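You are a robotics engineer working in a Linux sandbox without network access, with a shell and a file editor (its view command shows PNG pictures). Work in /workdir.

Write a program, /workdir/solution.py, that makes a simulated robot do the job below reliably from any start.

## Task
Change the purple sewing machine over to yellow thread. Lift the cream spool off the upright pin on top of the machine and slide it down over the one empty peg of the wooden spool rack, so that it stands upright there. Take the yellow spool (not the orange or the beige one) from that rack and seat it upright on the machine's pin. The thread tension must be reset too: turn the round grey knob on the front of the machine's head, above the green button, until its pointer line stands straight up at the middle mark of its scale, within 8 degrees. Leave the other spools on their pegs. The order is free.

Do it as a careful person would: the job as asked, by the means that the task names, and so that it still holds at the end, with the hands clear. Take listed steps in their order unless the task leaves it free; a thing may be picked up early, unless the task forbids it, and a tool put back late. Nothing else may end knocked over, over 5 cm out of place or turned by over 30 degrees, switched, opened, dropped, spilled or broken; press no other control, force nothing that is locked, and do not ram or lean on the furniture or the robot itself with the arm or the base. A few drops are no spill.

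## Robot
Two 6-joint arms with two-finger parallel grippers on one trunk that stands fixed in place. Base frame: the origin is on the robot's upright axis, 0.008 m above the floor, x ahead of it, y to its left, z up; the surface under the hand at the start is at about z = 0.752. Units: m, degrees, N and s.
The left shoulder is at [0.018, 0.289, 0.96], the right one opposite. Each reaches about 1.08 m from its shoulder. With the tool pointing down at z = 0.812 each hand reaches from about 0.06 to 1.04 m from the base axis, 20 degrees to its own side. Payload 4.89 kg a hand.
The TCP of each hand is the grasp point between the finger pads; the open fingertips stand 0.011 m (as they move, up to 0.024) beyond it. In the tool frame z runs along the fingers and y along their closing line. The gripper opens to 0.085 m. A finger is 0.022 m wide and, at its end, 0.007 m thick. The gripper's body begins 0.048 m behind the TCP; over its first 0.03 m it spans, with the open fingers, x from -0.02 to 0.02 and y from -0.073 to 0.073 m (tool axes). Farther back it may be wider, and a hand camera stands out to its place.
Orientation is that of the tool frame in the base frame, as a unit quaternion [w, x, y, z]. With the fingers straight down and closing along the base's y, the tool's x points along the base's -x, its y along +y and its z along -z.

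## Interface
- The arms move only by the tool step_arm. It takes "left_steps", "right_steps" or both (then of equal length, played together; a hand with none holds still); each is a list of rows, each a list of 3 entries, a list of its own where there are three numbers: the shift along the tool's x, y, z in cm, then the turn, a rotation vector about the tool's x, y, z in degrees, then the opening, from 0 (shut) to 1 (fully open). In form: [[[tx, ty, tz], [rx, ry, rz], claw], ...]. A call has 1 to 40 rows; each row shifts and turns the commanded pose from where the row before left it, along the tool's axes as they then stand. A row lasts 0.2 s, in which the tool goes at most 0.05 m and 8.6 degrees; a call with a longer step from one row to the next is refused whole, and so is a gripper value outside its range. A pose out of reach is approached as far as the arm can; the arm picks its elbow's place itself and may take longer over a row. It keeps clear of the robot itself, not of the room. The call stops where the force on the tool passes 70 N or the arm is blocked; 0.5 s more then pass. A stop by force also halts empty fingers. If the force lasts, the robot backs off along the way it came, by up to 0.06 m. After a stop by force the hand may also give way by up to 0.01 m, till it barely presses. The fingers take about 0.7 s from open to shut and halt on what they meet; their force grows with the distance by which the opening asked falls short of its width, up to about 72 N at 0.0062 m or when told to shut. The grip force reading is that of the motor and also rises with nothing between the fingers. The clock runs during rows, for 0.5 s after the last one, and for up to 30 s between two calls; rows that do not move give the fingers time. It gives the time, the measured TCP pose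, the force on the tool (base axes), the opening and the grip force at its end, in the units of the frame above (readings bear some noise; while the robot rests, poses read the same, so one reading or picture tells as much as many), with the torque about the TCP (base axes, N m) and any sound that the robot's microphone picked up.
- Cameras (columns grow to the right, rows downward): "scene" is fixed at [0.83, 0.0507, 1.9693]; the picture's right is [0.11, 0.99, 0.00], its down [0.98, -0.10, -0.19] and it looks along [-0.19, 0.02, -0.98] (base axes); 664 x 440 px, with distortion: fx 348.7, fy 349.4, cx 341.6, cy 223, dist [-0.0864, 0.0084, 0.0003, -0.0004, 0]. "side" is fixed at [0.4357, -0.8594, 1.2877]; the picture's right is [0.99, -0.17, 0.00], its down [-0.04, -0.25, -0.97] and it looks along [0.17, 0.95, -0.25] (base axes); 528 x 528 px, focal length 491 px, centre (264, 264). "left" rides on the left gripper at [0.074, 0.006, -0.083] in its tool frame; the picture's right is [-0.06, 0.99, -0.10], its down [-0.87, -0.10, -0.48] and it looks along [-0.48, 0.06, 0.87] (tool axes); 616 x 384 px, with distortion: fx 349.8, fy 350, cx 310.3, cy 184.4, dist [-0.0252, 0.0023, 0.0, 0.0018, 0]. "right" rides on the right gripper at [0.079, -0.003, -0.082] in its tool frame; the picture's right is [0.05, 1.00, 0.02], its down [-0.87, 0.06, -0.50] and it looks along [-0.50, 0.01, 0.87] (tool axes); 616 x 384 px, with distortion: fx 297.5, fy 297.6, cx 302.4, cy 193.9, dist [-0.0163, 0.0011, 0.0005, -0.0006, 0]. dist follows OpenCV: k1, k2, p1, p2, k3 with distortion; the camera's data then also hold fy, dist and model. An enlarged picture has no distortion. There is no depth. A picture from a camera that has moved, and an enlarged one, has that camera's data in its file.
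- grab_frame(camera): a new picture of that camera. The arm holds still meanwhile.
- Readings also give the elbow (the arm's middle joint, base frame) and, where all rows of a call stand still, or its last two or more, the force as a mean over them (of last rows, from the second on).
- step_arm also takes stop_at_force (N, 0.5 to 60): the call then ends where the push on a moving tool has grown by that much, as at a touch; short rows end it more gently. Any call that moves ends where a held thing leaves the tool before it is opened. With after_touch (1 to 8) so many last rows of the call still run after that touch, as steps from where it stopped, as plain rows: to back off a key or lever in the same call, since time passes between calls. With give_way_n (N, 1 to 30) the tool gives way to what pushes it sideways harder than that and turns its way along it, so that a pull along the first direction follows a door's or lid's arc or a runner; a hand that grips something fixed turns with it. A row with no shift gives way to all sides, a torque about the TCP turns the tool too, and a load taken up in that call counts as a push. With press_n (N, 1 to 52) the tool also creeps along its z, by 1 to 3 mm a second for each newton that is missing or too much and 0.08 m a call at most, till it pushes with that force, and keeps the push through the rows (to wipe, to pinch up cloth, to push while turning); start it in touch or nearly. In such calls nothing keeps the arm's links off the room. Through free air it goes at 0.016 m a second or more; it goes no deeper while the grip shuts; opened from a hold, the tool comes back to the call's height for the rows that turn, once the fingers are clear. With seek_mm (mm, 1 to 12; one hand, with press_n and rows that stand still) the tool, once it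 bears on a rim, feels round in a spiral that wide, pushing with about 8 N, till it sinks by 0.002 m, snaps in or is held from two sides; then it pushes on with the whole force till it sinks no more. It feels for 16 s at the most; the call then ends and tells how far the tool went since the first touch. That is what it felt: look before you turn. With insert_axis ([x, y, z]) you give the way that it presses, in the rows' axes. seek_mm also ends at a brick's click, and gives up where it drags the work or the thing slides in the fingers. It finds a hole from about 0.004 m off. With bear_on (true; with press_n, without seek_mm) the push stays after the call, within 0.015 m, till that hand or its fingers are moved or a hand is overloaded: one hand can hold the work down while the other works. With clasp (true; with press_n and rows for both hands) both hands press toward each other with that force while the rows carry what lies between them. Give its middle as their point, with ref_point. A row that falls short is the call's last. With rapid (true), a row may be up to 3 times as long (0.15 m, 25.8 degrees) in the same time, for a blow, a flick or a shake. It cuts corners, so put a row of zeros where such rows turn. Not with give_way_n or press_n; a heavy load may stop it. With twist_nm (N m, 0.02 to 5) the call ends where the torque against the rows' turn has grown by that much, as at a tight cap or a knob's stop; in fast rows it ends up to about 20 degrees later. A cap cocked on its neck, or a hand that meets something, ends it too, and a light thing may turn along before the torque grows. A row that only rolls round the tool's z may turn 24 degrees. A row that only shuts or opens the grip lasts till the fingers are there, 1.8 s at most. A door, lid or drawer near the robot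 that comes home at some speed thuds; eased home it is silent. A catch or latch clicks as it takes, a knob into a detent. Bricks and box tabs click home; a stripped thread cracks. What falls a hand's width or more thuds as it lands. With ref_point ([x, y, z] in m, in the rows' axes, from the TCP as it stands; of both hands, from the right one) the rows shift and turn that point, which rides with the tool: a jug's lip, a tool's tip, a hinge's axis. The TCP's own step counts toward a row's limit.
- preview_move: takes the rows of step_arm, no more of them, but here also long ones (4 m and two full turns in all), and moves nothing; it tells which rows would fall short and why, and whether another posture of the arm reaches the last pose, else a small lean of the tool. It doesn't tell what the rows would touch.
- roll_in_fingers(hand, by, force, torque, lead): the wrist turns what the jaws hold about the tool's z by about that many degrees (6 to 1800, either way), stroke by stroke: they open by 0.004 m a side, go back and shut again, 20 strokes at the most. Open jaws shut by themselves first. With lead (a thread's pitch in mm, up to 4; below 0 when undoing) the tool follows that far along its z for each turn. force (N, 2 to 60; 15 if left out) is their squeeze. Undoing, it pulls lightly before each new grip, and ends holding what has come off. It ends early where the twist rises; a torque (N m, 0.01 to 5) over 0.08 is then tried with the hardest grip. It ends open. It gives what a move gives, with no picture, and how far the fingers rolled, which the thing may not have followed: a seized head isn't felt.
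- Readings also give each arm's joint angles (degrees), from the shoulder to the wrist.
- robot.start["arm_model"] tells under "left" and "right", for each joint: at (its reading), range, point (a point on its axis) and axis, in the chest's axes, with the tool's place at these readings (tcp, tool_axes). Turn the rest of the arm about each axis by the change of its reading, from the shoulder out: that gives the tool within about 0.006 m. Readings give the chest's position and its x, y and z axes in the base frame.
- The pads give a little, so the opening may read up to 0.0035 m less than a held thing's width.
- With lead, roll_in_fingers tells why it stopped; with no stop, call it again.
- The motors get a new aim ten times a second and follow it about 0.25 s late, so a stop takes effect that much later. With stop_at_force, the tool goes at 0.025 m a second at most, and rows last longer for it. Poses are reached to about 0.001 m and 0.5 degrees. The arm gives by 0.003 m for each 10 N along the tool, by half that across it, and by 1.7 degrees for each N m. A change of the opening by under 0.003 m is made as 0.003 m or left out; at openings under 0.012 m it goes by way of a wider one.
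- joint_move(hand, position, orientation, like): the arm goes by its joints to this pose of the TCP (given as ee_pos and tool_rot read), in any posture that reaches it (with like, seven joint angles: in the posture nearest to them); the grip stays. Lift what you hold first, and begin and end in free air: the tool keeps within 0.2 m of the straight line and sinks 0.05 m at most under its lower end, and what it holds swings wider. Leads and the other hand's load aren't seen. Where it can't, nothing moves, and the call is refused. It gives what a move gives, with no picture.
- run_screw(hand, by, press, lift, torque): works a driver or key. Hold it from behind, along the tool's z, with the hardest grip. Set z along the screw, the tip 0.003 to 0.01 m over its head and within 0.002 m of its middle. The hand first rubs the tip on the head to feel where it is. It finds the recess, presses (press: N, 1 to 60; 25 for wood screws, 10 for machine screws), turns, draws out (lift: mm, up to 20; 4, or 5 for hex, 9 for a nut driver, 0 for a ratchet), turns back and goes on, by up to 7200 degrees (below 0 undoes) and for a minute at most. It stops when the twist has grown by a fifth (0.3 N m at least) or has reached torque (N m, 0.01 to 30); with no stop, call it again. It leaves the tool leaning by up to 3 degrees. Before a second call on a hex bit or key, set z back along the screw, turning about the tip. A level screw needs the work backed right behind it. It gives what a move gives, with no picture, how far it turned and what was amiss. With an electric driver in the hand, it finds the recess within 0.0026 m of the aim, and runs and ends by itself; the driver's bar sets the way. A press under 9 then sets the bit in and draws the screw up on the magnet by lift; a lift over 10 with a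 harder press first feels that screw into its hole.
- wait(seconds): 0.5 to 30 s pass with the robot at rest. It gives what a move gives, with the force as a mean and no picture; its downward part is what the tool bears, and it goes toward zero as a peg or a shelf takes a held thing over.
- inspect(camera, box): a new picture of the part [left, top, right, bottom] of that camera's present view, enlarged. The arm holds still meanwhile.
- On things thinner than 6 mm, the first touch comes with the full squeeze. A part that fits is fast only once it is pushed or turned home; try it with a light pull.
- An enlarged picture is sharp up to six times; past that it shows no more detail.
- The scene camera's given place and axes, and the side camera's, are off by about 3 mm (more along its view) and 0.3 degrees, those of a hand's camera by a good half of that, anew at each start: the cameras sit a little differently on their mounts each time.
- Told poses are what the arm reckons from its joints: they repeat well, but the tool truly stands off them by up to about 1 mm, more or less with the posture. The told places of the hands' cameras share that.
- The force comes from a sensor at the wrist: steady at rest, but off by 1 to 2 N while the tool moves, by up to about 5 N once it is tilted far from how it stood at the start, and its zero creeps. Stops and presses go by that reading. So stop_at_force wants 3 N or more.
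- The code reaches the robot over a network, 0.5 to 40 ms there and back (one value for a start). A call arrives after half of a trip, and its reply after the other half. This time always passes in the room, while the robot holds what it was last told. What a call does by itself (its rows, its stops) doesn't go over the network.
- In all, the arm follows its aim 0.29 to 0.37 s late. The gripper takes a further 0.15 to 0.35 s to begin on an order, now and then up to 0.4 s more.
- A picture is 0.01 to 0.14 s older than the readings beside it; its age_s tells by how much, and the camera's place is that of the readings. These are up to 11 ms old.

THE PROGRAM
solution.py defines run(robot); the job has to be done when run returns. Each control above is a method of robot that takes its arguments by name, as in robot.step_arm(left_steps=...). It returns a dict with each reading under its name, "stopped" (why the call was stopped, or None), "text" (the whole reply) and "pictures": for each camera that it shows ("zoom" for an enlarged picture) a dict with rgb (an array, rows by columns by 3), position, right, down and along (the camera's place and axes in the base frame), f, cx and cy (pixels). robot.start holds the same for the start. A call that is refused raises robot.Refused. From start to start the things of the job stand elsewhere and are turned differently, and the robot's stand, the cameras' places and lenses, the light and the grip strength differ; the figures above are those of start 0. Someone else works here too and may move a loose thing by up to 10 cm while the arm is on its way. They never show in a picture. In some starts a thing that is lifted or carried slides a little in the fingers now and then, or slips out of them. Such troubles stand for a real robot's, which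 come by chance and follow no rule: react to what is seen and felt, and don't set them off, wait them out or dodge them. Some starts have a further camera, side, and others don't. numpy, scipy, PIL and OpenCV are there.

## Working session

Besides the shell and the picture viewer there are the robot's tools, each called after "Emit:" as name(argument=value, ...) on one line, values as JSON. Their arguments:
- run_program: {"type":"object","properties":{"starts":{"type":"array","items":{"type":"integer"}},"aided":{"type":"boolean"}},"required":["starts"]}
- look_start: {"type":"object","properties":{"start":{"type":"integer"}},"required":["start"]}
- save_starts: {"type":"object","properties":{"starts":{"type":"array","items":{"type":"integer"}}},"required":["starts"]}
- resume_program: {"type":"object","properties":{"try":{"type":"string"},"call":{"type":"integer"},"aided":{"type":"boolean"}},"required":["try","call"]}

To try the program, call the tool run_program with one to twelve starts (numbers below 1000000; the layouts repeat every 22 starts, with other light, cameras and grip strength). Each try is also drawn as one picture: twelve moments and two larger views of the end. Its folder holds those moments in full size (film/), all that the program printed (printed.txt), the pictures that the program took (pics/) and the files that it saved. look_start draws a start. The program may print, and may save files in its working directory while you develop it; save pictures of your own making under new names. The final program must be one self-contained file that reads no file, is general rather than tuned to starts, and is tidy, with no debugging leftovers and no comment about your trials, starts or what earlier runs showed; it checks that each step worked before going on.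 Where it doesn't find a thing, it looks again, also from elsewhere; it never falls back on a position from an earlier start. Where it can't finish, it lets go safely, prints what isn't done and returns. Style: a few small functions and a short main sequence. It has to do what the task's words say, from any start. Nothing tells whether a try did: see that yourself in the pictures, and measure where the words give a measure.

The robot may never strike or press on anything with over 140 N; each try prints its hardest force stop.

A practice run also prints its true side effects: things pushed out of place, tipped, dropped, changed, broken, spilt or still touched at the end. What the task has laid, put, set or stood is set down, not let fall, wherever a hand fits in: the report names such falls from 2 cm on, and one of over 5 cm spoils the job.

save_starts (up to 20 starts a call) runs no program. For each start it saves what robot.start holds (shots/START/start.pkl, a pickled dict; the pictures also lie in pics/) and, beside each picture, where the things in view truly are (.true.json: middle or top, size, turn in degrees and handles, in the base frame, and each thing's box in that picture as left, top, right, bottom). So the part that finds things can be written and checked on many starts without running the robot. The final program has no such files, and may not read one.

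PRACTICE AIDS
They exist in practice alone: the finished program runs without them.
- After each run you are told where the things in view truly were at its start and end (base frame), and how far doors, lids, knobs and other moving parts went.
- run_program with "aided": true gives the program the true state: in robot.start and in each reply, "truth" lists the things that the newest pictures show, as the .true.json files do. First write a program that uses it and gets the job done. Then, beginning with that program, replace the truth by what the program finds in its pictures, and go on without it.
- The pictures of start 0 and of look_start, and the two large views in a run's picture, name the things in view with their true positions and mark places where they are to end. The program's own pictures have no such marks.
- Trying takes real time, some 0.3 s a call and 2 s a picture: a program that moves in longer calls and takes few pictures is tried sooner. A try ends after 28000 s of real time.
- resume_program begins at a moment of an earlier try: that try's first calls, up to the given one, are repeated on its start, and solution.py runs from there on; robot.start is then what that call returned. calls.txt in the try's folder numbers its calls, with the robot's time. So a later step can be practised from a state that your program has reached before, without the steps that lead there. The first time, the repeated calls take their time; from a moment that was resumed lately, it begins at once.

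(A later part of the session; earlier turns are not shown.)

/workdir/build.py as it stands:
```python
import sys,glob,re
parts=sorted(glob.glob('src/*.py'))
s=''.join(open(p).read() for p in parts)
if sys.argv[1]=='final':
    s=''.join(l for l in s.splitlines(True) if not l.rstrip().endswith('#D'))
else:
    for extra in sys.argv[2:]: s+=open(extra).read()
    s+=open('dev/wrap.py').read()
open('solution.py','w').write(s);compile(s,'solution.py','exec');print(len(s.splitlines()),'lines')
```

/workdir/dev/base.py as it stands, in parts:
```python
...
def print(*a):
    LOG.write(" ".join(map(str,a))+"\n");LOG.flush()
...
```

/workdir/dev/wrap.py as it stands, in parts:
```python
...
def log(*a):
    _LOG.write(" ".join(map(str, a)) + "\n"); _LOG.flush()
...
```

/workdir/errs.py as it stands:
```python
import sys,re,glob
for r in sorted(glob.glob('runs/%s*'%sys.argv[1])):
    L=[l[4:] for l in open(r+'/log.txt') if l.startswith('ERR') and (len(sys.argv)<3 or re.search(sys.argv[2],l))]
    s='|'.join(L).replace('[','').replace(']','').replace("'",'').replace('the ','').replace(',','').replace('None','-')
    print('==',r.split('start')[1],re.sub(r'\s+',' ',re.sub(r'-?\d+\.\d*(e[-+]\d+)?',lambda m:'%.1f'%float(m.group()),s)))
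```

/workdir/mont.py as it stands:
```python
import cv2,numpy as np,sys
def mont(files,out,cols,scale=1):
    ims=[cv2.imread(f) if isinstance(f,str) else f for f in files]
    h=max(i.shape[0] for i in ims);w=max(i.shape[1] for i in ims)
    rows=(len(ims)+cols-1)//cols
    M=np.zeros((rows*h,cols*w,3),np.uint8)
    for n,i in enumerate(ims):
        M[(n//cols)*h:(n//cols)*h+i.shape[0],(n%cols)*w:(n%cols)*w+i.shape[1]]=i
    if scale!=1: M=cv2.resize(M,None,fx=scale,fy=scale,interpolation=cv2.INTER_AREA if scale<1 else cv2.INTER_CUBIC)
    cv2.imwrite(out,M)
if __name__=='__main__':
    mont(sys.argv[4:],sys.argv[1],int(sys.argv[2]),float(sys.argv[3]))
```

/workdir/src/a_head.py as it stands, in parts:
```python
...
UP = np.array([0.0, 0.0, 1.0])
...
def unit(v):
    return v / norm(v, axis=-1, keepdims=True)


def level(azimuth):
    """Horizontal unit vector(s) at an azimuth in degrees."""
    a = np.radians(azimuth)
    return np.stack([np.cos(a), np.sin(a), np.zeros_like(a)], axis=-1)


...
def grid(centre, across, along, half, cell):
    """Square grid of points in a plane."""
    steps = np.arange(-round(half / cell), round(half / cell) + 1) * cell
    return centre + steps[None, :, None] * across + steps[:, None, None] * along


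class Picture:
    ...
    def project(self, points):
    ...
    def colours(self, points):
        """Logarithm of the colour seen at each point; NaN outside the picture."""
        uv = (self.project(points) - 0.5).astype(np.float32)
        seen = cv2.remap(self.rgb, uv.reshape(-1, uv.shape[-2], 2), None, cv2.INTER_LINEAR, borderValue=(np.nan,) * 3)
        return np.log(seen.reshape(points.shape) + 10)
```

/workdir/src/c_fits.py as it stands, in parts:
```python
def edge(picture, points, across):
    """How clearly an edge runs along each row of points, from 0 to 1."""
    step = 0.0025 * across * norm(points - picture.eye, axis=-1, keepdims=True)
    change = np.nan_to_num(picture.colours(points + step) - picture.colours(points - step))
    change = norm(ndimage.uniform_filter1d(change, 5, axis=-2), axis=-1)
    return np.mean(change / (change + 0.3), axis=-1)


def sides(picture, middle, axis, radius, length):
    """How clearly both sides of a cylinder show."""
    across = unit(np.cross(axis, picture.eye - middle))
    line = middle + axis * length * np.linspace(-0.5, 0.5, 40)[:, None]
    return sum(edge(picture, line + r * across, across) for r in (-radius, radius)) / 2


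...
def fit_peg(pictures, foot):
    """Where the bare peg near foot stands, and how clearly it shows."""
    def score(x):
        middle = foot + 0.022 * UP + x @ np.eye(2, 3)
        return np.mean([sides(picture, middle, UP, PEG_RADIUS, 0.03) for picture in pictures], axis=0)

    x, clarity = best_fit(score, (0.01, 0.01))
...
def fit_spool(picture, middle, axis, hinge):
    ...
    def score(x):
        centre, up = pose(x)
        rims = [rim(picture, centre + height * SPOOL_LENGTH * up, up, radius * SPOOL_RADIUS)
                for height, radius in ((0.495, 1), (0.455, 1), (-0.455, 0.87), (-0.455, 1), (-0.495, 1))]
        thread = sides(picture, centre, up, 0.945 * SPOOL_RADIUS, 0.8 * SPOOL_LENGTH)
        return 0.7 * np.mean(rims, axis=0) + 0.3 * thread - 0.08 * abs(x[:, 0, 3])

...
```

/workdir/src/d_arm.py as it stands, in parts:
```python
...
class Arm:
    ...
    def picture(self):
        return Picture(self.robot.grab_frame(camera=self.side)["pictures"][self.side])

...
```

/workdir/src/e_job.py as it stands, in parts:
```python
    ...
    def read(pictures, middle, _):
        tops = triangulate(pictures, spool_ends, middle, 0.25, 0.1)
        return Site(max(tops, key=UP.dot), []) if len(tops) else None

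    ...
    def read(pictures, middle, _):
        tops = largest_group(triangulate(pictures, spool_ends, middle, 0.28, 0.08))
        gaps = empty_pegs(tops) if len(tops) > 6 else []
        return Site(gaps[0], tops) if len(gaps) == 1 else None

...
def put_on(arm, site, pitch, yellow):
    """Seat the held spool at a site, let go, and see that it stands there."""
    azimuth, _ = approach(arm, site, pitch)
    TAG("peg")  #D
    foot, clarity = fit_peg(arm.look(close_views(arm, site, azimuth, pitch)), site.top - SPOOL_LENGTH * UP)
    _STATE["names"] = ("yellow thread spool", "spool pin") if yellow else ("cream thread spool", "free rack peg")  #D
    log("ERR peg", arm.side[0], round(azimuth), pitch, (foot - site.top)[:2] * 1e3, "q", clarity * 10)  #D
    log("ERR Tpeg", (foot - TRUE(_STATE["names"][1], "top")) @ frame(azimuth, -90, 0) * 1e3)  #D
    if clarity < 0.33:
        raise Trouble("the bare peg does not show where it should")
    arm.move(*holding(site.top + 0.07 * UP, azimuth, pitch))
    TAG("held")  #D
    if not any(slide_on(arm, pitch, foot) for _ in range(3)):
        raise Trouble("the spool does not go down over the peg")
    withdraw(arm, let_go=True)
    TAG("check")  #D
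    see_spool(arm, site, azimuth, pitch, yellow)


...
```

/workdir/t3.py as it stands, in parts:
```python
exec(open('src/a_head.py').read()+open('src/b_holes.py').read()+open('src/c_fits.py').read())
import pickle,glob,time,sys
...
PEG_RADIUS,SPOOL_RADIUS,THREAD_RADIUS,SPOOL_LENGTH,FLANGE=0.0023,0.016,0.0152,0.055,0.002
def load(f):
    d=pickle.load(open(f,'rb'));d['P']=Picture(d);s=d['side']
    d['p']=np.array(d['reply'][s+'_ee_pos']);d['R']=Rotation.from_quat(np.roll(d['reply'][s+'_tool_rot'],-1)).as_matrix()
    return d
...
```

```bash
cd /workdir && cat > t16.py <<'E'
from t3 import *
from multiprocessing import Pool
def side2(picture, middle, w, sat, st):
    across = unit(np.cross(UP, picture.eye - middle))
    line = middle + UP * 0.03 * np.linspace(-0.5, 0.5, 40)[:, None]
    out=[]
    for r in (-PEG_RADIUS,PEG_RADIUS):
        pts=line+r*across
        step = st * across * norm(pts - picture.eye, axis=-1, keepdims=True)
        ch = np.nan_to_num(picture.colours(pts + step) - picture.colours(pts - step))
        ch = norm(ndimage.uniform_filter1d(ch, w, axis=-2), axis=-1)
        out.append(ch/(ch+sat))
    return np.array(out)
VAR=[(5,.3,.0025),(15,.15,.0025),(15,.15,.004)]
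def one(r):
    fs=sorted(glob.glob(r+'/*_peg_*.pkl'))[:3]
    if len(fs)<3: return None
    Ps=[load(f)['P'] for f in fs];p=Ps[1]
    foot=p.eye+0.24*np.array([0,-0.28,1])@p.axes-0.03*UP
    f,q=fit_peg(Ps,foot)
    G=grid(f+0.022*UP,level(0),level(90),0.036,0.0006).reshape(-1,1,3);dist=norm((G[:,0]-f)[:,:2],axis=1)
    o=[]
    for v in VAR:
        E=np.array([side2(P,G,*v) for P in Ps])
        for S in (E.mean((0,1,3)),np.exp(np.log(E.mean(3)+1e-6).mean((0,1))),E.min(1).mean((0,2))):
            o.append((S[dist<0.003].max(),S[(dist>0.005)&(dist<0.016)].max(),S[dist>0.016].max()))
    return o
if __name__=='__main__':
    X=np.array([x for x in Pool(2).map(one,sorted(glob.glob('runs/01[178]*'))) if x])
    for i in range(X.shape[1]):
        x=X[:,i];print(VAR[i//3],['mean','geo','min'][i%3],'true min %.2f'%x[:,0].min(),'near ratio',np.sort(x[:,0]/x[:,1])[[0,1,12]]*10,'far ratio',np.sort(x[:,0]/x[:,2])[[0,1,12]]*10,'far med/max %.2f %.2f'%(np.median(x[:,2]),x[:,2].max()))
E
OMP_NUM_THREADS=1 python t16.py; python - <<'E'
from t3 import *
ims=[]
for r in ('018_start2201','011_start1027'):
  for f in sorted(glob.glob('runs/'+r+'/*_peg_*.pkl'))[:3]:
    d=load(f);p=d['P']
    if f==sorted(glob.glob('runs/'+r+'/*_peg_*.pkl'))[0]: t=p.eye+0.24*np.array([-0.24,-0.2,1])@p.axes
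    u,v=p.project(t).astype(int)
    ims.append(cv2.resize(np.uint8(255*(d['rgb'][v+50:v-50:-1,u+50:u-50:-1,::-1]/255)**0.6),None,fx=2.4,fy=2.4,interpolation=cv2.INTER_CUBIC))
mont(ims,'my/a.png',6)
E
```

```text
(5, 0.3, 0.0025) mean true min 0.37 near ratio [11.4 11.8 13.6] far ratio [12.2 12.4 15.5] far med/max 0.34 0.47
(5, 0.3, 0.0025) geo true min 0.36 near ratio [12.6 12.8 15.6] far ratio [13.1 13.5 18.3] far med/max 0.28 0.40
(5, 0.3, 0.0025) min true min 0.28 near ratio [11.9 12.4 15.4] far ratio [13.7 14.2 21.2] far med/max 0.22 0.32
(15, 0.15, 0.0025) mean true min 0.51 near ratio [10.7 11.4 12.9] far ratio [12.2 12.2 14.3] far med/max 0.44 0.60
(15, 0.15, 0.0025) geo true min 0.50 near ratio [11.6 12.2 14.3] far ratio [12.3 12.5 16.2] far med/max 0.40 0.54
(15, 0.15, 0.0025) min true min 0.41 near ratio [11.7 11.7 14.6] far ratio [12.4 12.7 18.9] far med/max 0.32 0.45
(15, 0.15, 0.004) mean true min 0.58 near ratio [10.7 10.8 12. ] far ratio [11.3 11.5 13.4] far med/max 0.52 0.65
(15, 0.15, 0.004) geo true min 0.57 near ratio [10.7 11.3 12.9] far ratio [11.5 11.5 15. ] far med/max 0.48 0.60
(15, 0.15, 0.004) min true min 0.48 near ratio [10.2 11.3 13.5] far ratio [11.6 11.7 16.6] far med/max 0.38 0.52
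```

View /workdir/my/a.png

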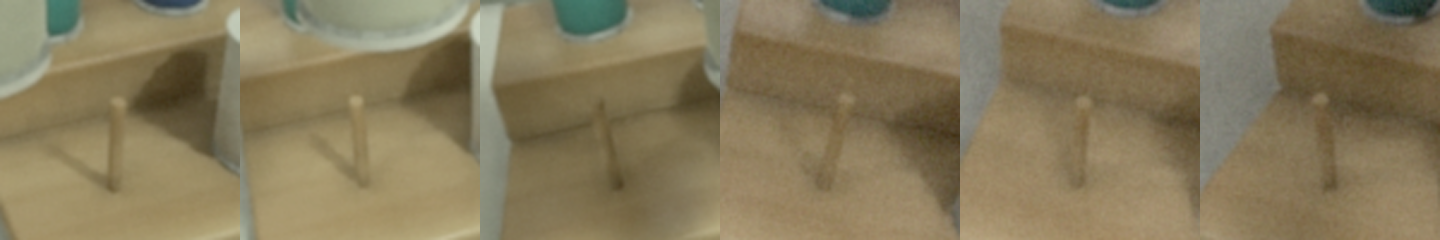

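```bash
cd /workdir && python - <<'E'
def rep(a,b):
    global s
    assert s.count(a)==1,a
    s=s.replace(a,b)
p='src/c_fits.py';s=open(p).read()
rep('"""How clearly both sides of a cylinder show."""','"""How clearly each side of a cylinder shows."""')
rep('return sum(edge(picture, line + r * across, across) for r in (-radius, radius)) / 2','return [edge(picture, line + r * across, across) for r in (-radius, radius)]')
rep('''        return np.mean([sides(picture, middle, UP, PEG_RADIUS, 0.03) for picture in pictures], axis=0)
''','''        edges = [side for picture in pictures for side in sides(picture, middle, UP, PEG_RADIUS, 0.03)]
        return np.prod(edges, axis=0) ** (1 / len(edges))
''')
rep('0.3 * thread','0.3 * np.mean(thread, axis=0)')
open(p,'w').write(s)
p='src/e_job.py';s=open(p).read()
rep('clarity < 0.33','clarity < 0.25')
open(p,'w').write(s)
E
python build.py dev
```

```text
737 lines
```

Emit:
run_program(starts=[2209,2212,2213,2214,2215,2216,2217,2218,2219,2220,2221,2231])

```text
start 2209: the program ran to its end; ended at 210 s after 251 calls; force stops 0; side effects: none; picture: runs/019_start2209/film.png
truly, at the start (base frame, m): cream thread spool middle [0.88, 0.126, 1.042], turned -83.0 degrees; free rack peg top [0.326, 0.389, 0.78], turned -73.0 degrees; yellow thread spool middle [0.495, 0.077, 0.838], turned 128.0 degrees; spool pin top [0.88, 0.126, 1.014], turned -83.0 degrees; tension dial middle [0.798, 0.325, 0.956], turned to -38.0 degrees (shut -40.0, open 40.0); orange thread spool middle [0.478, 0.133, 0.838], turned 11.0 degrees; green thread spool middle [0.43, 0.057, 0.808], turned 149.0 degrees
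truly, at the end (base frame, m): cream thread spool middle [0.326, 0.388, 0.808], turned 7.0 degrees; free rack peg top [0.326, 0.389, 0.78], turned -73.0 degrees; yellow thread spool middle [0.879, 0.126, 1.042], turned 95.0 degrees; spool pin top [0.88, 0.126, 1.014], turned -83.0 degrees; tension dial middle [0.798, 0.325, 0.956], turned to -1.7 degrees (shut -40.0, open 40.0); teal thread spool middle [0.391, 0.409, 0.838], turned -174.0 degrees; blue thread spool middle [0.408, 0.354, 0.838], turned -137.0 degrees; marker cap middle [0.521, 0.761, 0.773], turned -75.0 degrees; fabric marker middle [0.574, 0.776, 0.773], turned -75.0 degrees
truly, parts that move: tension dial turns from -40 (shut) to 40 (open) degrees: -38 at the start, -38 to -1.7 on the way, -1.7 at the end; speed control slides from -32 (shut) to 32 (open) mm: 0 at the start, 0 to 0 on the way, 0 at the end; needle button slides from 0 (shut) to 3 (open) mm: -0 at the start, -0 to -0 on the way, -0 at the end; winder spindle turns from 0 (shut) to 360 (open) degrees: 0 at the start, 0 to 0 on the way, 0 at the end; bobbin winder lever turns from 0 (shut) to 35 (open) degrees: 0 at the start, 0 to 0 on the way, 0 at the end; thread take-up slides from -2 (shut) to 36 (open) mm: -0 at the start, -0 to -0 on the way, -0 at the end; hand wheel turns from 0 (shut) to 360 (open) degrees: 0 at the start, 0 to 0 on the way, 0 at the end; reset button slides from 0 (shut) to 3 (open) mm: -0 at the start, -0 to -0 on the way, -0 at the end

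start 2212: the program ran to its end; ended at 236 s after 233 calls; force stops 0; side effects: none; picture: runs/019_start2212/film.png
truly, at the start (base frame, m): cream thread spool middle [0.838, -0.078, 1.029], turned -95.0 degrees; free rack peg top [0.367, 0.109, 0.767], turned -96.0 degrees; yellow thread spool middle [0.398, -0.244, 0.825], turned -70.0 degrees; spool pin top [0.838, -0.078, 1.001], turned -95.0 degrees; tension dial middle [0.801, 0.133, 0.943], turned to -38.0 degrees (shut -40.0, open 40.0); teal thread spool middle [0.435, 0.102, 0.825], turned 163.0 degrees; orange thread spool middle [0.405, -0.186, 0.825], turned -12.0 degrees
truly, at the end (base frame, m): cream thread spool middle [0.368, 0.109, 0.795], turned -72.0 degrees; yellow thread spool middle [0.839, -0.078, 1.029], turned -143.0 degrees; spool pin top [0.838, -0.078, 1.001], turned -95.0 degrees; tension dial middle [0.801, 0.133, 0.943], turned to -0.1 degrees (shut -40.0, open 40.0); spent reel middle [0.493, -0.568, 0.778], turned -151.0 degrees; scrap bowl middle [0.502, -0.559, 0.782], turned -151.0 degrees; spent reel middle [0.513, -0.553, 0.778], turned -151.0 degrees; marker cap middle [0.622, 0.618, 0.76], turned -87.0 degrees
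truly, parts that move: tension dial turns from -40 (shut) to 40 (open) degrees: -38 at the start, -38 to -0.1 on the way, -0.1 at the end; speed control slides from -32 (shut) to 32 (open) mm: 0 at the start, 0 to 0 on the way, 0 at the end; needle button slides from 0 (shut) to 3 (open) mm: -0 at the start, -0 to -0 on the way, -0 at the end; thread take-up slides from -2 (shut) to 36 (open) mm: -0 at the start, -0 to -0 on the way, -0 at the end; winder spindle turns from 0 (shut) to 360 (open) degrees: 0 at the start, 0 to 0 on the way, 0 at the end; bobbin winder lever turns from 0 (shut) to 35 (open) degrees: 0 at the start, 0 to 0 on the way, 0 at the end; start-stop button slides from 0 (shut) to 3 (open) mm: -0 at the start, -0 to -0 on the way, -0 at the end; presser foot lever turns from 0 (shut) to 50 (open) degrees: -0 at the start, -0 to -0 on the way, -0 at the end

start 2213: the program ran to its end; ended at 217 s after 188 calls; force stops 0; side effects: none; picture: runs/019_start2213/film.png
truly, at the start (base frame, m): cream thread spool middle [0.96, 0.032, 1.036], turned -89.0 degrees; free rack peg top [0.488, 0.157, 0.775], turned -92.0 degrees; yellow thread spool middle [0.544, -0.194, 0.832], turned 102.0 degrees; spool pin top [0.96, 0.032, 1.009], turned -89.0 degrees; tension dial middle [0.899, 0.238, 0.951], turned to -38.0 degrees (shut -40.0, open 40.0); teal thread spool middle [0.556, 0.154, 0.832], turned 167.0 degrees; blue thread spool middle [0.554, 0.096, 0.832], turned -156.0 degrees
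truly, at the end (base frame, m): cream thread spool middle [0.489, 0.157, 0.802], turned -89.0 degrees; free rack peg top [0.488, 0.157, 0.775], turned -92.0 degrees; yellow thread spool middle [0.959, 0.032, 1.036], turned 111.0 degrees; spool pin top [0.96, 0.032, 1.009], turned -89.0 degrees; tension dial middle [0.899, 0.238, 0.951], turned to -1.2 degrees (shut -40.0, open 40.0); spent reel middle [0.705, -0.547, 0.787], turned -145.0 degrees; scrap bowl middle [0.713, -0.537, 0.788], turned -145.0 degrees; marker cap middle [0.666, 0.699, 0.767], turned -81.0 degrees; spent reel middle [0.724, -0.529, 0.787], turned -145.0 degrees
truly, parts that move: tension dial turns from -40 (shut) to 40 (open) degrees: -38 at the start, -38 to -1.2 on the way, -1.2 at the end; speed control slides from -32 (shut) to 32 (open) mm: 0 at the start, 0 to 0 on the way, 0 at the end; needle button slides from 0 (shut) to 3 (open) mm: -0 at the start, -0 to -0 on the way, -0 at the end; winder spindle turns from 0 (shut) to 360 (open) degrees: 0 at the start, 0 to 0 on the way, 0 at the end; bobbin winder lever turns from 0 (shut) to 35 (open) degrees: 0 at the start, 0 to 0 on the way, 0 at the end; thread take-up slides from -2 (shut) to 36 (open) mm: -0 at the start, -0 to -0 on the way, -0 at the end; reset button slides from 0 (shut) to 3 (open) mm: -0 at the start, -0 to -0 on the way, -0 at the end; hand wheel turns from 0 (shut) to 360 (open) degrees: 0 at the start, 0 to 0 on the way, 0 at the end

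start 2214: the program ran to its end; ended at 220 s after 183 calls; force stops 0; side effects: none; picture: runs/019_start2214/film.png
truly, at the start (base frame, m): cream thread spool middle [0.867, 0.043, 1.038], turned -84.0 degrees; free rack peg top [0.373, 0.012, 0.776], turned -80.0 degrees; yellow thread spool middle [0.498, -0.32, 0.834], turned 174.0 degrees; spool pin top [0.867, 0.043, 1.01], turned -84.0 degrees; tension dial middle [0.79, 0.244, 0.952], turned to -38.0 degrees (shut -40.0, open 40.0)
truly, at the end (base frame, m): cream thread spool middle [0.373, 0.012, 0.804], turned -71.0 degrees; free rack peg top [0.373, 0.012, 0.776], turned -80.0 degrees; yellow thread spool middle [0.866, 0.043, 1.038], turned -177.0 degrees; spool pin top [0.867, 0.043, 1.01], turned -84.0 degrees; tension dial middle [0.79, 0.244, 0.952], turned to -0.9 degrees (shut -40.0, open 40.0); spent reel middle [0.634, -0.53, 0.787], turned -124.0 degrees; scrap bowl middle [0.638, -0.518, 0.788], turned -124.0 degrees; marker cap middle [0.523, 0.686, 0.769], turned -76.0 degrees; spent reel middle [0.645, -0.507, 0.787], turned -124.0 degrees; fabric marker middle [0.576, 0.7, 0.769], turned -76.0 degrees
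truly, parts that move: tension dial turns from -40 (shut) to 40 (open) degrees: -38 at the start, -38 to -0.9 on the way, -0.9 at the end; speed control slides from -32 (shut) to 32 (open) mm: 0 at the start, 0 to 0 on the way, 0 at the end; needle button slides from 0 (shut) to 3 (open) mm: -0 at the start, -0 to -0 on the way, -0 at the end; winder spindle turns from 0 (shut) to 360 (open) degrees: 0 at the start, 0 to 0 on the way, 0 at the end; bobbin winder lever turns from 0 (shut) to 35 (open) degrees: 0 at the start, 0 to 0 on the way, 0 at the end; thread take-up slides from -2 (shut) to 36 (open) mm: -0 at the start, -0 to -0 on the way, -0 at the end; hand wheel turns from 0 (shut) to 360 (open) degrees: 0 at the start, 0 to 0 on the way, 0 at the end; reset button slides from 0 (shut) to 3 (open) mm: -0 at the start, -0 to -0 on the way, -0 at the end

start 2215: the program ran to its end; ended at 225 s after 215 calls; force stops 0; side effects: none; picture: runs/019_start2215/film.png
truly, at the start (base frame, m): cream thread spool middle [0.918, -0.002, 1.042], turned -91.0 degrees; free rack peg top [0.365, 0.194, 0.78], turned -91.0 degrees; yellow thread spool middle [0.429, -0.155, 0.838], turned -72.0 degrees; spool pin top [0.918, -0.002, 1.014], turned -91.0 degrees; tension dial middle [0.865, 0.206, 0.956], turned to -38.0 degrees (shut -40.0, open 40.0); orange thread spool middle [0.43, -0.097, 0.838], turned -7.0 degrees; red thread spool middle [0.43, -0.039, 0.838], turned -44.0 degrees; pink thread spool middle [0.431, 0.019, 0.838], turned -81.0 degrees; green thread spool middle [0.361, -0.154, 0.808], turned 131.0 degrees; brown thread spool middle [0.362, -0.096, 0.808], turned 94.0 degrees; beige thread spool middle [0.362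, -0.038, 0.808], turned 57.0 degrees; purple thread spool middle [0.432, 0.077, 0.838], turned -118.0 degrees
truly, at the end (base frame, m): cream thread spool middle [0.365, 0.192, 0.808], turned -61.0 degrees; free rack peg top [0.365, 0.191, 0.78], turned -90.0 degrees; yellow thread spool middle [0.918, -0.002, 1.042], turned -57.0 degrees; spool pin top [0.918, -0.002, 1.014], turned -91.0 degrees; tension dial middle [0.865, 0.206, 0.956], turned to -0.7 degrees (shut -40.0, open 40.0); spent reel middle [0.615, -0.454, 0.79], turned -43.0 degrees; scrap bowl middle [0.602, -0.448, 0.792], turned -43.0 degrees; spent reel middle [0.591, -0.438, 0.79], turned -43.0 degrees; marker cap middle [0.651, 0.677, 0.773], turned -83.0 degrees
truly, parts that move: tension dial turns from -40 (shut) to 40 (open) degrees: -38 at the start, -38 to -0.7 on the way, -0.7 at the end; speed control slides from -32 (shut) to 32 (open) mm: 0 at the start, 0 to 0 on the way, 0 at the end; needle button slides from 0 (shut) to 3 (open) mm: -0 at the start, -0 to -0 on the way, -0 at the end; winder spindle turns from 0 (shut) to 360 (open) degrees: 0 at the start, 0 to 0 on the way, 0 at the end; bobbin winder lever turns from 0 (shut) to 35 (open) degrees: 0 at the start, 0 to 0 on the way, 0 at the end; thread take-up slides from -2 (shut) to 36 (open) mm: -0 at the start, -0 to -0 on the way, -0 at the end; start-stop button slides from 0 (shut) to 3 (open) mm: -0 at the start, -0 to -0 on the way, -0 at the end; reset button slides from 0 (shut) to 3 (open) mm: -0 at the start, -0 to -0 on the way, -0 at the end

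start 2216: the program ran to its end; ended at 228 s after 216 calls; force stops 0; side effects: none; picture: runs/019_start2216/film.png
truly, at the start (base frame, m): cream thread spool middle [0.852, 0.044, 1.024], turned -89.0 degrees; free rack peg top [0.374, 0.034, 0.762], turned -91.0 degrees; yellow thread spool middle [0.435, -0.315, 0.82], turned 150.0 degrees; spool pin top [0.852, 0.044, 0.996], turned -89.0 degrees; tension dial middle [0.793, 0.25, 0.938], turned to -38.0 degrees (shut -40.0, open 40.0); red thread spool middle [0.437, -0.199, 0.82], turned -44.0 degrees; pink thread spool middle [0.439, -0.141, 0.82], turned -81.0 degrees; orange thread spool middle [0.436, -0.257, 0.82], turned -7.0 degrees; purple thread spool middle [0.44, -0.083, 0.82], turned -118.0 degrees; blue thread spool middle [0.441, -0.025, 0.82], turned -155.0 degrees; beige thread spool middle [0.369, -0.197, 0.79], turned 57.0 degrees; black thread spool middle [0.371, -0.14, 0.79], turned 20.0 degrees
truly, at the end (base frame, m): cream thread spool middle [0.373, 0.029, 0.79], turned -83.0 degrees; free rack peg top [0.374, 0.029, 0.762], turned -91.0 degrees; yellow thread spool middle [0.853, 0.044, 1.024], turned 101.0 degrees; spool pin top [0.852, 0.044, 0.996], turned -89.0 degrees; tension dial middle [0.793, 0.25, 0.938], turned to -0.1 degrees (shut -40.0, open 40.0); spent reel middle [0.638, -0.476, 0.773], turned -64.0 degrees; scrap bowl middle [0.628, -0.466, 0.776], turned -64.0 degrees; marker cap middle [0.565, 0.714, 0.755], turned -81.0 degrees; spent reel middle [0.622, -0.453, 0.773], turned -64.0 degrees
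truly, parts that move: tension dial turns from -40 (shut) to 40 (open) degrees: -38 at the start, -38 to -0.1 on the way, -0.1 at the end; speed control slides from -32 (shut) to 32 (open) mm: 0 at the start, 0 to 0 on the way, 0 at the end; needle button slides from 0 (shut) to 3 (open) mm: -0 at the start, -0 to -0 on the way, -0 at the end; winder spindle turns from 0 (shut) to 360 (open) degrees: 0 at the start, 0 to 0 on the way, 0 at the end; thread take-up slides from -2 (shut) to 36 (open) mm: -0 at the start, -0 to -0 on the way, -0 at the end; bobbin winder lever turns from 0 (shut) to 35 (open) degrees: 0 at the start, 0 to 0 on the way, 0 at the end; reset button slides from 0 (shut) to 3 (open) mm: -0 at the start, -0 to -0 on the way, -0 at the end; hand wheel turns from 0 (shut) to 360 (open) degrees: 0 at the start, 0 to 0 on the way, 0 at the end

start 2217: the program ran to its end; ended at 224 s after 208 calls; force stops 0; side effects: none; picture: runs/019_start2217/film.png
truly, at the start (base frame, m): cream thread spool middle [0.971, -0.132, 1.04], turned -91.0 degrees; free rack peg top [0.521, 0.008, 0.779], turned -104.0 degrees; yellow thread spool middle [0.504, -0.346, 0.836], turned -10.0 degrees; spool pin top [0.971, -0.132, 1.013], turned -91.0 degrees; tension dial middle [0.917, 0.076, 0.955], turned to -38.0 degrees (shut -40.0, open 40.0); orange thread spool middle [0.518, -0.289, 0.836], turned -20.0 degrees; red thread spool middle [0.531, -0.233, 0.836], turned -57.0 degrees; pink thread spool middle [0.545, -0.177, 0.836], turned -94.0 degrees; purple thread spool middle [0.559, -0.12, 0.836], turned -131.0 degrees; brown thread spool middle [0.452, -0.273, 0.806], turned 81.0 degrees; beige thread spool middle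 [0.465, -0.217, 0.806], turned 44.0 degrees; green thread spool middle [0.438, -0.329, 0.806], turned 118.0 degrees; teal thread spool middle [0.587, -0.008, 0.836], turned 155.0 degrees
truly, at the end (base frame, m): cream thread spool middle [0.52, 0.007, 0.806], turned -129.0 degrees; free rack peg top [0.519, 0.007, 0.779], turned -104.0 degrees; yellow thread spool middle [0.971, -0.132, 1.04], turned -13.0 degrees; spool pin top [0.971, -0.132, 1.013], turned -91.0 degrees; tension dial middle [0.917, 0.076, 0.955], turned to -0.2 degrees (shut -40.0, open 40.0); marker cap middle [0.702, 0.546, 0.771], turned -83.0 degrees
truly, parts that move: tension dial turns from -40 (shut) to 40 (open) degrees: -38 at the start, -38 to -0.2 on the way, -0.2 at the end; speed control slides from -32 (shut) to 32 (open) mm: 0 at the start, 0 to 0 on the way, 0 at the end; needle button slides from 0 (shut) to 3 (open) mm: -0 at the start, -0 to -0 on the way, -0 at the end; thread take-up slides from -2 (shut) to 36 (open) mm: -0 at the start, -0 to -0 on the way, -0 at the end; winder spindle turns from 0 (shut) to 360 (open) degrees: 0 at the start, 0 to 0 on the way, 0 at the end; bobbin winder lever turns from 0 (shut) to 35 (open) degrees: 0 at the start, 0 to 0 on the way, 0 at the end; reset button slides from 0 (shut) to 3 (open) mm: -0 at the start, -0 to -0 on the way, -0 at the end; hand wheel turns from 0 (shut) to 360 (open) degrees: 0 at the start, 0 to 0 on the way, 0 at the end

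start 2218: the program ran to its end; ended at 228 s after 185 calls; force stops 0; side effects: none; picture: runs/019_start2218/film.png
truly, at the start (base frame, m): cream thread spool middle [0.984, -0.033, 1.024], turned -87.0 degrees; free rack peg top [0.514, -0.022, 0.763], turned -96.0 degrees; yellow thread spool middle [0.546, -0.375, 0.82], turned 79.0 degrees; spool pin top [0.984, -0.033, 0.997], turned -87.0 degrees; tension dial middle [0.918, 0.172, 0.939], turned to -38.0 degrees (shut -40.0, open 40.0); red thread spool middle [0.558, -0.259, 0.82], turned -49.0 degrees; orange thread spool middle [0.552, -0.317, 0.82], turned -12.0 degrees; pink thread spool middle [0.564, -0.202, 0.82], turned -86.0 degrees; purple thread spool middle [0.57, -0.144, 0.82], turned -123.0 degrees; beige thread spool middle [0.49, -0.252, 0.79], turned 52.0 degrees
truly, at the end (base frame, m): cream thread spool middle [0.515, -0.021, 0.79], turned -119.0 degrees; free rack peg top [0.514, -0.022, 0.763], turned -96.0 degrees; yellow thread spool middle [0.983, -0.032, 1.024], turned 100.0 degrees; spool pin top [0.984, -0.033, 0.997], turned -87.0 degrees; tension dial middle [0.918, 0.172, 0.939], turned to -0.6 degrees (shut -40.0, open 40.0)
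truly, parts that move: tension dial turns from -40 (shut) to 40 (open) degrees: -38 at the start, -38 to -0.6 on the way, -0.6 at the end; speed control slides from -32 (shut) to 32 (open) mm: 0 at the start, 0 to 0 on the way, 0 at the end; needle button slides from 0 (shut) to 3 (open) mm: -0 at the start, -0 to -0 on the way, -0 at the end; winder spindle turns from 0 (shut) to 360 (open) degrees: 0 at the start, 0 to 0 on the way, 0 at the end; thread take-up slides from -2 (shut) to 36 (open) mm: -0 at the start, -0 to -0 on the way, -0 at the end; bobbin winder lever turns from 0 (shut) to 35 (open) degrees: 0 at the start, 0 to 0 on the way, 0 at the end; hand wheel turns from 0 (shut) to 360 (open) degrees: 0 at the start, 0 to 0 on the way, 0 at the end; reset button slides from 0 (shut) to 3 (open) mm: -0 at the start, -0 to -0 on the way, -0 at the end

start 2219: the program ran to its end; ended at 225 s after 184 calls; force stops 0; side effects: none; picture: runs/019_start2219/film.png
truly, at the start (base frame, m): cream thread spool middle [0.966, -0.001, 1.029], turned -89.0 degrees; free rack peg top [0.433, 0.009, 0.768], turned -78.0 degrees; yellow thread spool middle [0.572, -0.317, 0.825], turned 29.0 degrees; spool pin top [0.966, -0.001, 1.002], turned -89.0 degrees; tension dial middle [0.904, 0.205, 0.944], turned to -38.0 degrees (shut -40.0, open 40.0); red thread spool middle [0.548, -0.204, 0.825], turned -31.0 degrees; orange thread spool middle [0.56, -0.26, 0.825], turned 6.0 degrees; pink thread spool middle [0.536, -0.147, 0.825], turned -68.0 degrees; purple thread spool middle [0.524, -0.09, 0.825], turned -105.0 degrees; beige thread spool middle [0.481, -0.218, 0.795], turned 70.0 degrees; brown thread spool middle [0.493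, -0.275, 0.795], turned 107.0 degrees; black thread spool middle [0.469, -0.161, 0.795], turned 33.0 degrees; green thread spool middle [0.505, -0.331, 0.795], turned 144.0 degrees
truly, at the end (base frame, m): cream thread spool middle [0.433, 0.009, 0.795], turned -67.0 degrees; free rack peg top [0.432, 0.009, 0.768], turned -78.0 degrees; yellow thread spool middle [0.965, -0.001, 1.029], turned 65.0 degrees; spool pin top [0.966, -0.001, 1.002], turned -89.0 degrees; tension dial middle [0.904, 0.205, 0.944], turned to -1.3 degrees (shut -40.0, open 40.0)
truly, parts that move: tension dial turns from -40 (shut) to 40 (open) degrees: -38 at the start, -38 to -1.3 on the way, -1.3 at the end; speed control slides from -32 (shut) to 32 (open) mm: 0 at the start, 0 to 0 on the way, 0 at the end; winder spindle turns from 0 (shut) to 360 (open) degrees: 0 at the start, 0 to 0 on the way, 0 at the end; needle button slides from 0 (shut) to 3 (open) mm: -0 at the start, -0 to -0 on the way, -0 at the end; bobbin winder lever turns from 0 (shut) to 35 (open) degrees: 0 at the start, 0 to 0 on the way, 0 at the end; hand wheel turns from 0 (shut) to 360 (open) degrees: 0 at the start, 0 to 0 on the way, 0 at the end; thread take-up slides from -2 (shut) to 36 (open) mm: -0 at the start, -0 to -0 on the way, -0 at the end; start-stop button slides from 0 (shut) to 3 (open) mm: -0 at the start, -0 to -0 on the way, -0 at the end

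start 2220: the program ran to its end; ended at 221 s after 216 calls; force stops 0; side effects: none; picture: runs/019_start2220/film.png
truly, at the start (base frame, m): cream thread spool middle [0.988, -0.044, 1.034], turned -91.0 degrees; free rack peg top [0.451, 0.153, 0.772], turned -94.0 degrees; yellow thread spool middle [0.494, -0.199, 0.83], turned -65.0 degrees; spool pin top [0.988, -0.044, 1.006], turned -91.0 degrees; tension dial middle [0.936, 0.164, 0.948], turned to -38.0 degrees (shut -40.0, open 40.0)
truly, at the end (base frame, m): cream thread spool middle [0.452, 0.153, 0.8], turned -116.0 degrees; free rack peg top [0.452, 0.153, 0.772], turned -94.0 degrees; yellow thread spool middle [0.987, -0.044, 1.034], turned -51.0 degrees; spool pin top [0.988, -0.044, 1.006], turned -91.0 degrees; tension dial middle [0.936, 0.164, 0.948], turned to -1.8 degrees (shut -40.0, open 40.0); spent reel middle [0.687, -0.608, 0.783], turned -133.0 degrees; scrap bowl middle [0.694, -0.595, 0.788], turned -133.0 degrees; spent reel middle [0.704, -0.585, 0.783], turned -133.0 degrees
truly, parts that move: tension dial turns from -40 (shut) to 40 (open) degrees: -38 at the start, -38 to -1.8 on the way, -1.8 at the end; speed control slides from -32 (shut) to 32 (open) mm: 0 at the start, 0 to 0 on the way, 0 at the end; needle button slides from 0 (shut) to 3 (open) mm: -0 at the start, -0 to -0 on the way, -0 at the end; winder spindle turns from 0 (shut) to 360 (open) degrees: 0 at the start, 0 to 0 on the way, 0 at the end; bobbin winder lever turns from 0 (shut) to 35 (open) degrees: 0 at the start, 0 to 0 on the way, 0 at the end; thread take-up slides from -2 (shut) to 36 (open) mm: -0 at the start, -0 to -0 on the way, -0 at the end; hand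 wheel turns from 0 (shut) to 360 (open) degrees: 0 at the start, 0 to 0 on the way, 0 at the end; reset button slides from 0 (shut) to 3 (open) mm: -0 at the start, -0 to -0 on the way, -0 at the end

start 2221: the program ran to its end; ended at 215 s after 219 calls; force stops 0; side effects: none; picture: runs/019_start2221/film.png
truly, at the start (base frame, m): cream thread spool middle [0.896, 0.128, 1.039], turned -85.0 degrees; free rack peg top [0.336, 0.266, 0.778], turned -78.0 degrees; yellow thread spool middle [0.473, -0.061, 0.835], turned -163.0 degrees; spool pin top [0.896, 0.128, 1.012], turned -85.0 degrees; tension dial middle [0.819, 0.329, 0.954], turned to -38.0 degrees (shut -40.0, open 40.0); orange thread spool middle [0.461, -0.004, 0.835], turned 6.0 degrees; red thread spool middle [0.45, 0.053, 0.835], turned -31.0 degrees; green thread spool middle [0.407, -0.074, 0.805], turned 144.0 degrees; brown thread spool middle [0.395, -0.018, 0.805], turned 107.0 degrees; pink thread spool middle [0.438, 0.11, 0.835], turned -68.0 degrees; beige thread spool middle [0.383, 0.039, 0.805], turned 70.0 degrees; black thread spool middle [0.371, 0.096, 0.805], turned 33.0 degrees
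truly, at the end (base frame, m): cream thread spool middle [0.34, 0.268, 0.805], turned 155.0 degrees; free rack peg top [0.34, 0.268, 0.778], turned -78.0 degrees; yellow thread spool middle [0.895, 0.129, 1.039], turned -114.0 degrees; spool pin top [0.896, 0.128, 1.012], turned -85.0 degrees; tension dial middle [0.819, 0.329, 0.954], turned to -0.7 degrees (shut -40.0, open 40.0)
truly, parts that move: tension dial turns from -40 (shut) to 40 (open) degrees: -38 at the start, -38 to -0.7 on the way, -0.7 at the end; speed control slides from -32 (shut) to 32 (open) mm: 0 at the start, 0 to 0 on the way, 0 at the end; needle button slides from 0 (shut) to 3 (open) mm: -0 at the start, -0 to -0 on the way, -0 at the end; winder spindle turns from 0 (shut) to 360 (open) degrees: 0 at the start, 0 to 0 on the way, 0 at the end; bobbin winder lever turns from 0 (shut) to 35 (open) degrees: 0 at the start, 0 to 0 on the way, 0 at the end; thread take-up slides from -2 (shut) to 36 (open) mm: -0 at the start, -0 to -0 on the way, -0 at the end; hand wheel turns from 0 (shut) to 360 (open) degrees: 0 at the start, 0 to 0 on the way, 0 at the end; reset button slides from 0 (shut) to 3 (open) mm: -0 at the start, -0 to -0 on the way, -0 at the end

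start 2231: the program ran to its end; ended at 211 s after 239 calls; force stops 0; side effects: none; picture: runs/019_start2231/film.png
truly, at the start (base frame, m): cream thread spool middle [0.88, 0.126, 1.042], turned -83.0 degrees; free rack peg top [0.326, 0.389, 0.78], turned -73.0 degrees; yellow thread spool middle [0.495, 0.077, 0.838], turned 128.0 degrees; spool pin top [0.88, 0.126, 1.014], turned -83.0 degrees; tension dial middle [0.798, 0.325, 0.956], turned to -38.0 degrees (shut -40.0, open 40.0); orange thread spool middle [0.478, 0.133, 0.838], turned 11.0 degrees; green thread spool middle [0.43, 0.057, 0.808], turned 149.0 degrees; brown thread spool middle [0.413, 0.112, 0.808], turned 112.0 degrees; red thread spool middle [0.46, 0.188, 0.838], turned -26.0 degrees
truly, at the end (base frame, m): cream thread spool middle [0.325, 0.39, 0.808], turned 11.0 degrees; free rack peg top [0.325, 0.39, 0.78], turned -73.0 degrees; yellow thread spool middle [0.879, 0.126, 1.042], turned 98.0 degrees; spool pin top [0.88, 0.126, 1.014], turned -83.0 degrees; tension dial middle [0.798, 0.325, 0.956], turned to -0.7 degrees (shut -40.0, open 40.0); teal thread spool middle [0.39, 0.41, 0.838], turned -174.0 degrees; blue thread spool middle [0.407, 0.355, 0.838], turned -137.0 degrees; marker cap middle [0.521, 0.761, 0.773], turned -75.0 degrees; fabric marker middle [0.574, 0.776, 0.773], turned -75.0 degrees
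truly, parts that move: tension dial turns from -40 (shut) to 40 (open) degrees: -38 at the start, -38 to -0.7 on the way, -0.7 at the end; speed control slides from -32 (shut) to 32 (open) mm: 0 at the start, 0 to 0 on the way, 0 at the end; needle button slides from 0 (shut) to 3 (open) mm: -0 at the start, -0 to -0 on the way, -0 at the end; winder spindle turns from 0 (shut) to 360 (open) degrees: 0 at the start, 0 to 0 on the way, 0 at the end; bobbin winder lever turns from 0 (shut) to 35 (open) degrees: 0 at the start, 0 to 0 on the way, 0 at the end; thread take-up slides from -2 (shut) to 36 (open) mm: -0 at the start, -0 to -0 on the way, -0 at the end; start-stop button slides from 0 (shut) to 3 (open) mm: -0 at the start, -0 to -0 on the way, -0 at the end; reset button slides from 0 (shut) to 3 (open) mm: -0 at the start, -0 to -0 on the way, -0 at the end
```

```bash
cd /workdir; python errs.py 019 '^ERR (peg|TRO|NOT|left|seek|push|survey.*None)' | cut -c1-500
```

```text
== 2209 peg l 79 50 -3.4 1.8 q 6.8 |left 2.5 -0.7 -0.9 |peg l -11 50 0.1 -0.4 q 6.6 |left -1.0 -1.1 -0.3 
== 2212 peg l -5 50 8.9 1.4 q 4.6 |left 38.8 0.5 -0.6 |seek -0.6 -0.7 0.3 |peg r 15 50 -0.2 -1.7 q 7.4 |left 30.6 0.5 -0.3 |seek 1.0 1.6 -0.4 
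== 2213 peg l -16 50 -0.2 0.6 q 5.1 |left 3.4 0.0 -0.2 |push 3.3 |peg r 19 50 -0.2 0.0 q 7.8 |left 1.5 -1.2 0.4 
== 2214 peg l -3 50 -2.9 4.5 q 4.6 |left 5.5 -0.6 0.2 |push 5.1 |peg r 22 50 0.6 0.5 q 7.6 |left -0.6 -1.0 -0.4 
== 2215 peg l 8 50 0.6 0.8 q 4.1 |left 41.3 -0.0 0.6 |seek 1.6 -2.0 0.1 |peg r 18 50 2.0 -0.8 q 7.1 |left 2.9 -0.6 -0.0 
== 2216 peg l -13 50 -2.2 3.8 q 5.6 |left 40.8 0.1 -0.3 |seek 1.0 -1.0 -5.6 |peg r 22 50 0.1 1.2 q 7.8 |left -0.1 -0.8 -0.5 
== 2217 peg r -17 50 1.5 -0.2 q 4.9 |left 11.7 -0.3 0.5 |push -0.6 |peg r 9 50 -0.2 -0.3 q 7.1 |left 28.5 0.5 -0.4 |seek -0.6 1.7 -0.5 
== 2218 peg r -7 43 1.3 -0.4 q 5.2 |left -2.4 0.7 -0.1 |peg r 15 50 1.0 -1.1 q 7.3 |left 0.1 -0.4 -0.3 
== 2219 peg l 1 50 0.9 2.6 q 4.8 |left 43.0 -0.1 -0.8 |seek 4.5 -0.9 -0.0 |push 4.5 |peg l -17 50 -0.8 2.1 q 7.1 |left 4.0 -0.9 -0.3 |push 4.0 
== 2220 peg r -1 50 -0.4 -0.3 q 5.1 |left 37.9 0.4 0.5 |seek -1.5 0.4 -0.5 |peg r 24 50 -0.4 -0.8 q 7.6 |left 0.9 -1.6 -0.1 
== 2221 peg l -136 50 2.6 -7.1 q 7.4 |left 5.7 -0.2 -0.0 |push 1.4 |peg l -10 50 2.0 -0.6 q 6.3 |left -1.7 -0.5 -0.1 
== 2231 peg l 79 50 -2.1 -1.4 q 7.3 |left 0.5 -0.0 0.7 |peg l -11 50 1.2 0.2 q 7.2 |left -0.0 -0.5 -0.7 
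```

```bash
cd /workdir && python - <<'E'
import glob,re,numpy as np
num=lambda l:[float(x) for x in re.findall(r'-?\d+\.?\d*(?:e[-+]\d+)?',l)]
for pre in ('018','019'):
  X=[]
  for r in sorted(glob.glob(f'runs/{pre}*')):
    L=open(r+'/log.txt').read().split('## between')[1:]
    for part in L:
        E=[l for l in part.splitlines() if l.startswith('ERR')]
        h=[num(l) for l in E if l.startswith('ERR hand')]
        sk=[num(l) for l in E if l.startswith('ERR seek')];lf=[num(l) for l in E if l.startswith('ERR left')]
        X.append((h[0][0],h[0][0]+h[0][3]*0.48,h[0][1],(sk or lf)[0][1],(sk or lf)[0][2],bool(sk)))
  X=np.array(X);S=X[X[:,5]>0]
  print(pre,'b mean/std %.1f %.1f'%(X[:,0].mean(),X[:,0].std()),'corr all %.2f seek %.2f'%(np.corrcoef(X[:,0],X[:,3])[0,1],np.corrcoef(S[:,0],S[:,3])[0,1]))
  print(' seek  ',' '.join('%.1f>%.1f'%(x[0],x[3]) for x in S[np.argsort(S[:,0])]));print(' direct',np.sort(X[X[:,5]==0][:,0]).round(1))
E
```

```text
018 b mean/std -1.2 1.8 corr all 0.11 seek 0.24
 seek   -2.8>-2.4 -2.7>-1.3 -2.5>-0.6 -2.3>-0.2 -2.2>-2.3 -1.8>-1.1 -1.7>-1.9 -1.7>-0.6 -1.7>-2.6 -1.3>-1.4 -0.9>-1.9 -0.8>-2.9 2.7>-0.4 4.7>-1.0
 direct [-2.2 -2.2 -2.1 -2.  -1.9 -1.4 -0.9 -0.6  1.4]
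019 b mean/std 0.3 2.0 corr all -0.14 seek -0.16
 seek   -1.9>1.6 -1.5>0.4 -1.4>-0.9 -1.2>-1.0 -0.3>-0.7 0.5>-2.0 0.7>1.7
 direct [-1.8 -1.2 -1.1 -1.  -0.9 -0.8 -0.3 -0.2 -0.2 -0.   1.1  1.1  1.2  2.9
  3.3  3.7  6.4]
```

View /workdir/runs/019_start2221/film.png

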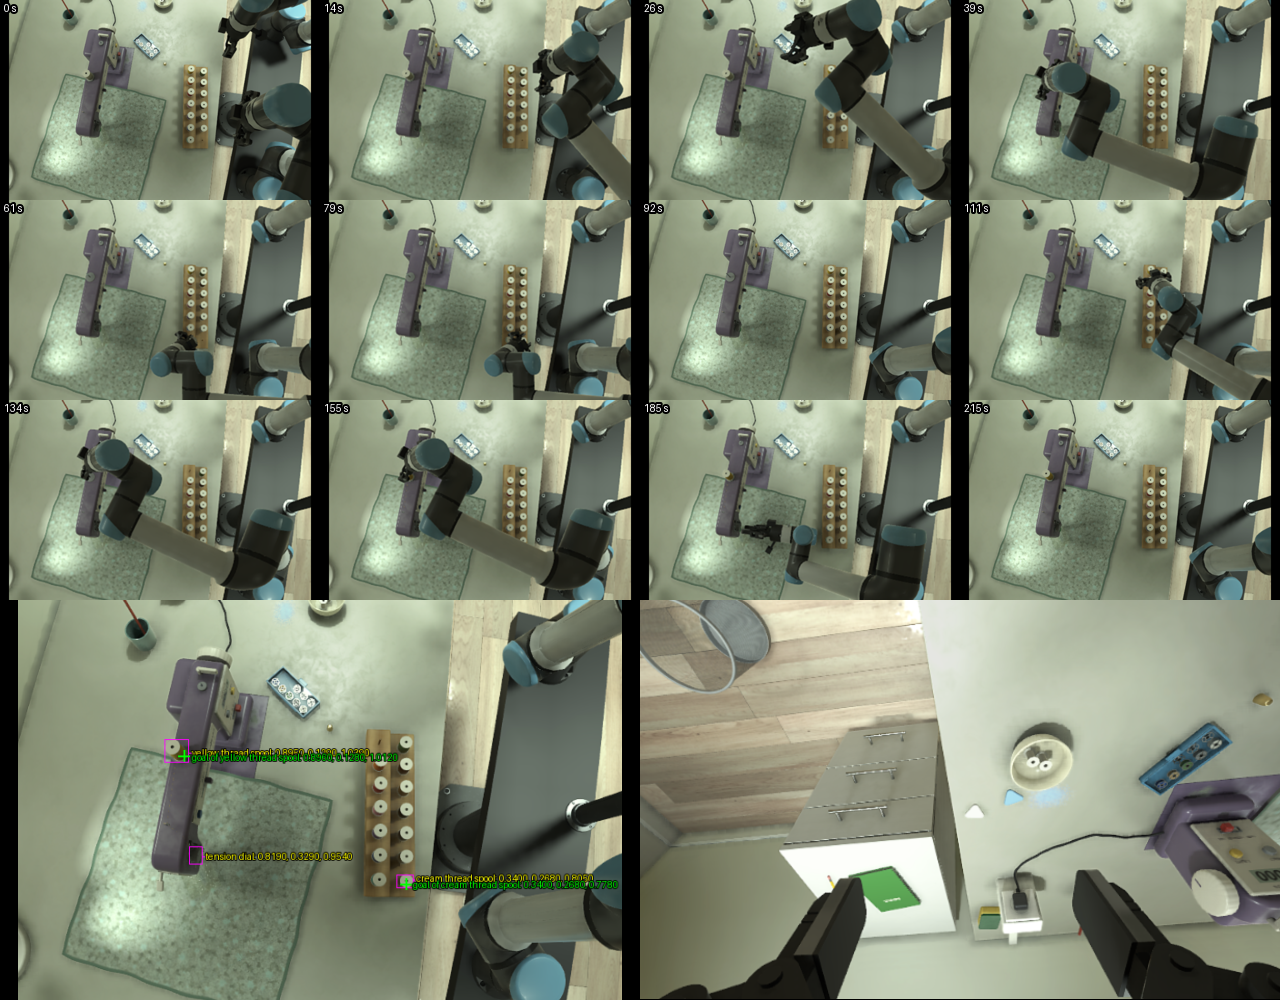

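```bash
cd /workdir && python - <<'E'
import glob,re,numpy as np
num=lambda l:[round(float(x),1) for x in re.findall(r'-?\d+\.?\d*(?:e[-+]\d+)?',l)]
for r in sorted(glob.glob(f'runs/01[89]*')):
    L=open(r+'/log.txt').read().split('## spool')[1:]
    for i,part in enumerate(L):
        E=[l for l in part.splitlines() if l.startswith('ERR')]
        h=[num(l) for l in E if l.startswith('ERR hand')]
        if abs(h[0][0])>2.6 or abs(h[1][0])>5 or abs(h[1][2])>4 or abs(h[1][3])>6 or min(h[0][4],h[1][4])<4.2: print(r[5:],i,num(E[0]),h[0],h[1],re.search(r'p\d+_between_\w+',part).group())
E
```

```text
018_start2201 1 [1.9, 1.7, -0.0] [2.7, 0.6, -1.0, 1.0, 4.4] [-2.0, 0.9, 0.1, -1.4, 5.6] p029_between_left
018_start2208 1 [-0.9, -0.4, 1.3] [4.7, -1.2, -0.7, 0.2, 5.3] [-3.3, 0.6, -0.7, 0.2, 6.7] p029_between_right
018_start2210 0 [1.8, -0.7, -1.1] [-2.8, -0.2, 1.6, -0.0, 5.2] [-2.4, 1.4, 1.1, 0.9, 5.3] p014_between_left
018_start2210 1 [-1.2, -0.2, -0.9] [-2.7, 0.2, -0.3, -0.1, 5.6] [-3.2, -0.8, -0.2, -1.2, 6.4] p029_between_right
018_start2211 1 [2.2, -0.4, -0.8] [-2.3, 0.2, 0.5, -0.9, 4.4] [-6.2, 1.9, 0.7, -12.1, 5.5] p029_between_left
019_start2209 1 [1.2, 0.8, -0.1] [3.3, 0.2, 1.6, -1.6, 5.4] [0.3, 1.2, 0.5, 0.9, 5.9] p029_between_left
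019_start2215 1 [-8.5, -4.7, 1.1] [6.4, 0.7, -1.0, -1.0, 5.2] [2.6, -3.6, -2.0, 1.8, 6.7] p029_between_right
019_start2218 1 [-0.2, -0.2, 0.4] [2.9, -0.1, -1.5, -0.1, 5.9] [0.2, -0.6, -1.8, 0.3, 6.8] p029_between_right
019_start2221 1 [3.2, -3.6, 1.3] [3.7, -1.6, -0.2, 1.2, 3.8] [1.4, 3.3, -0.4, 1.5, 6.1] p029_between_left
```

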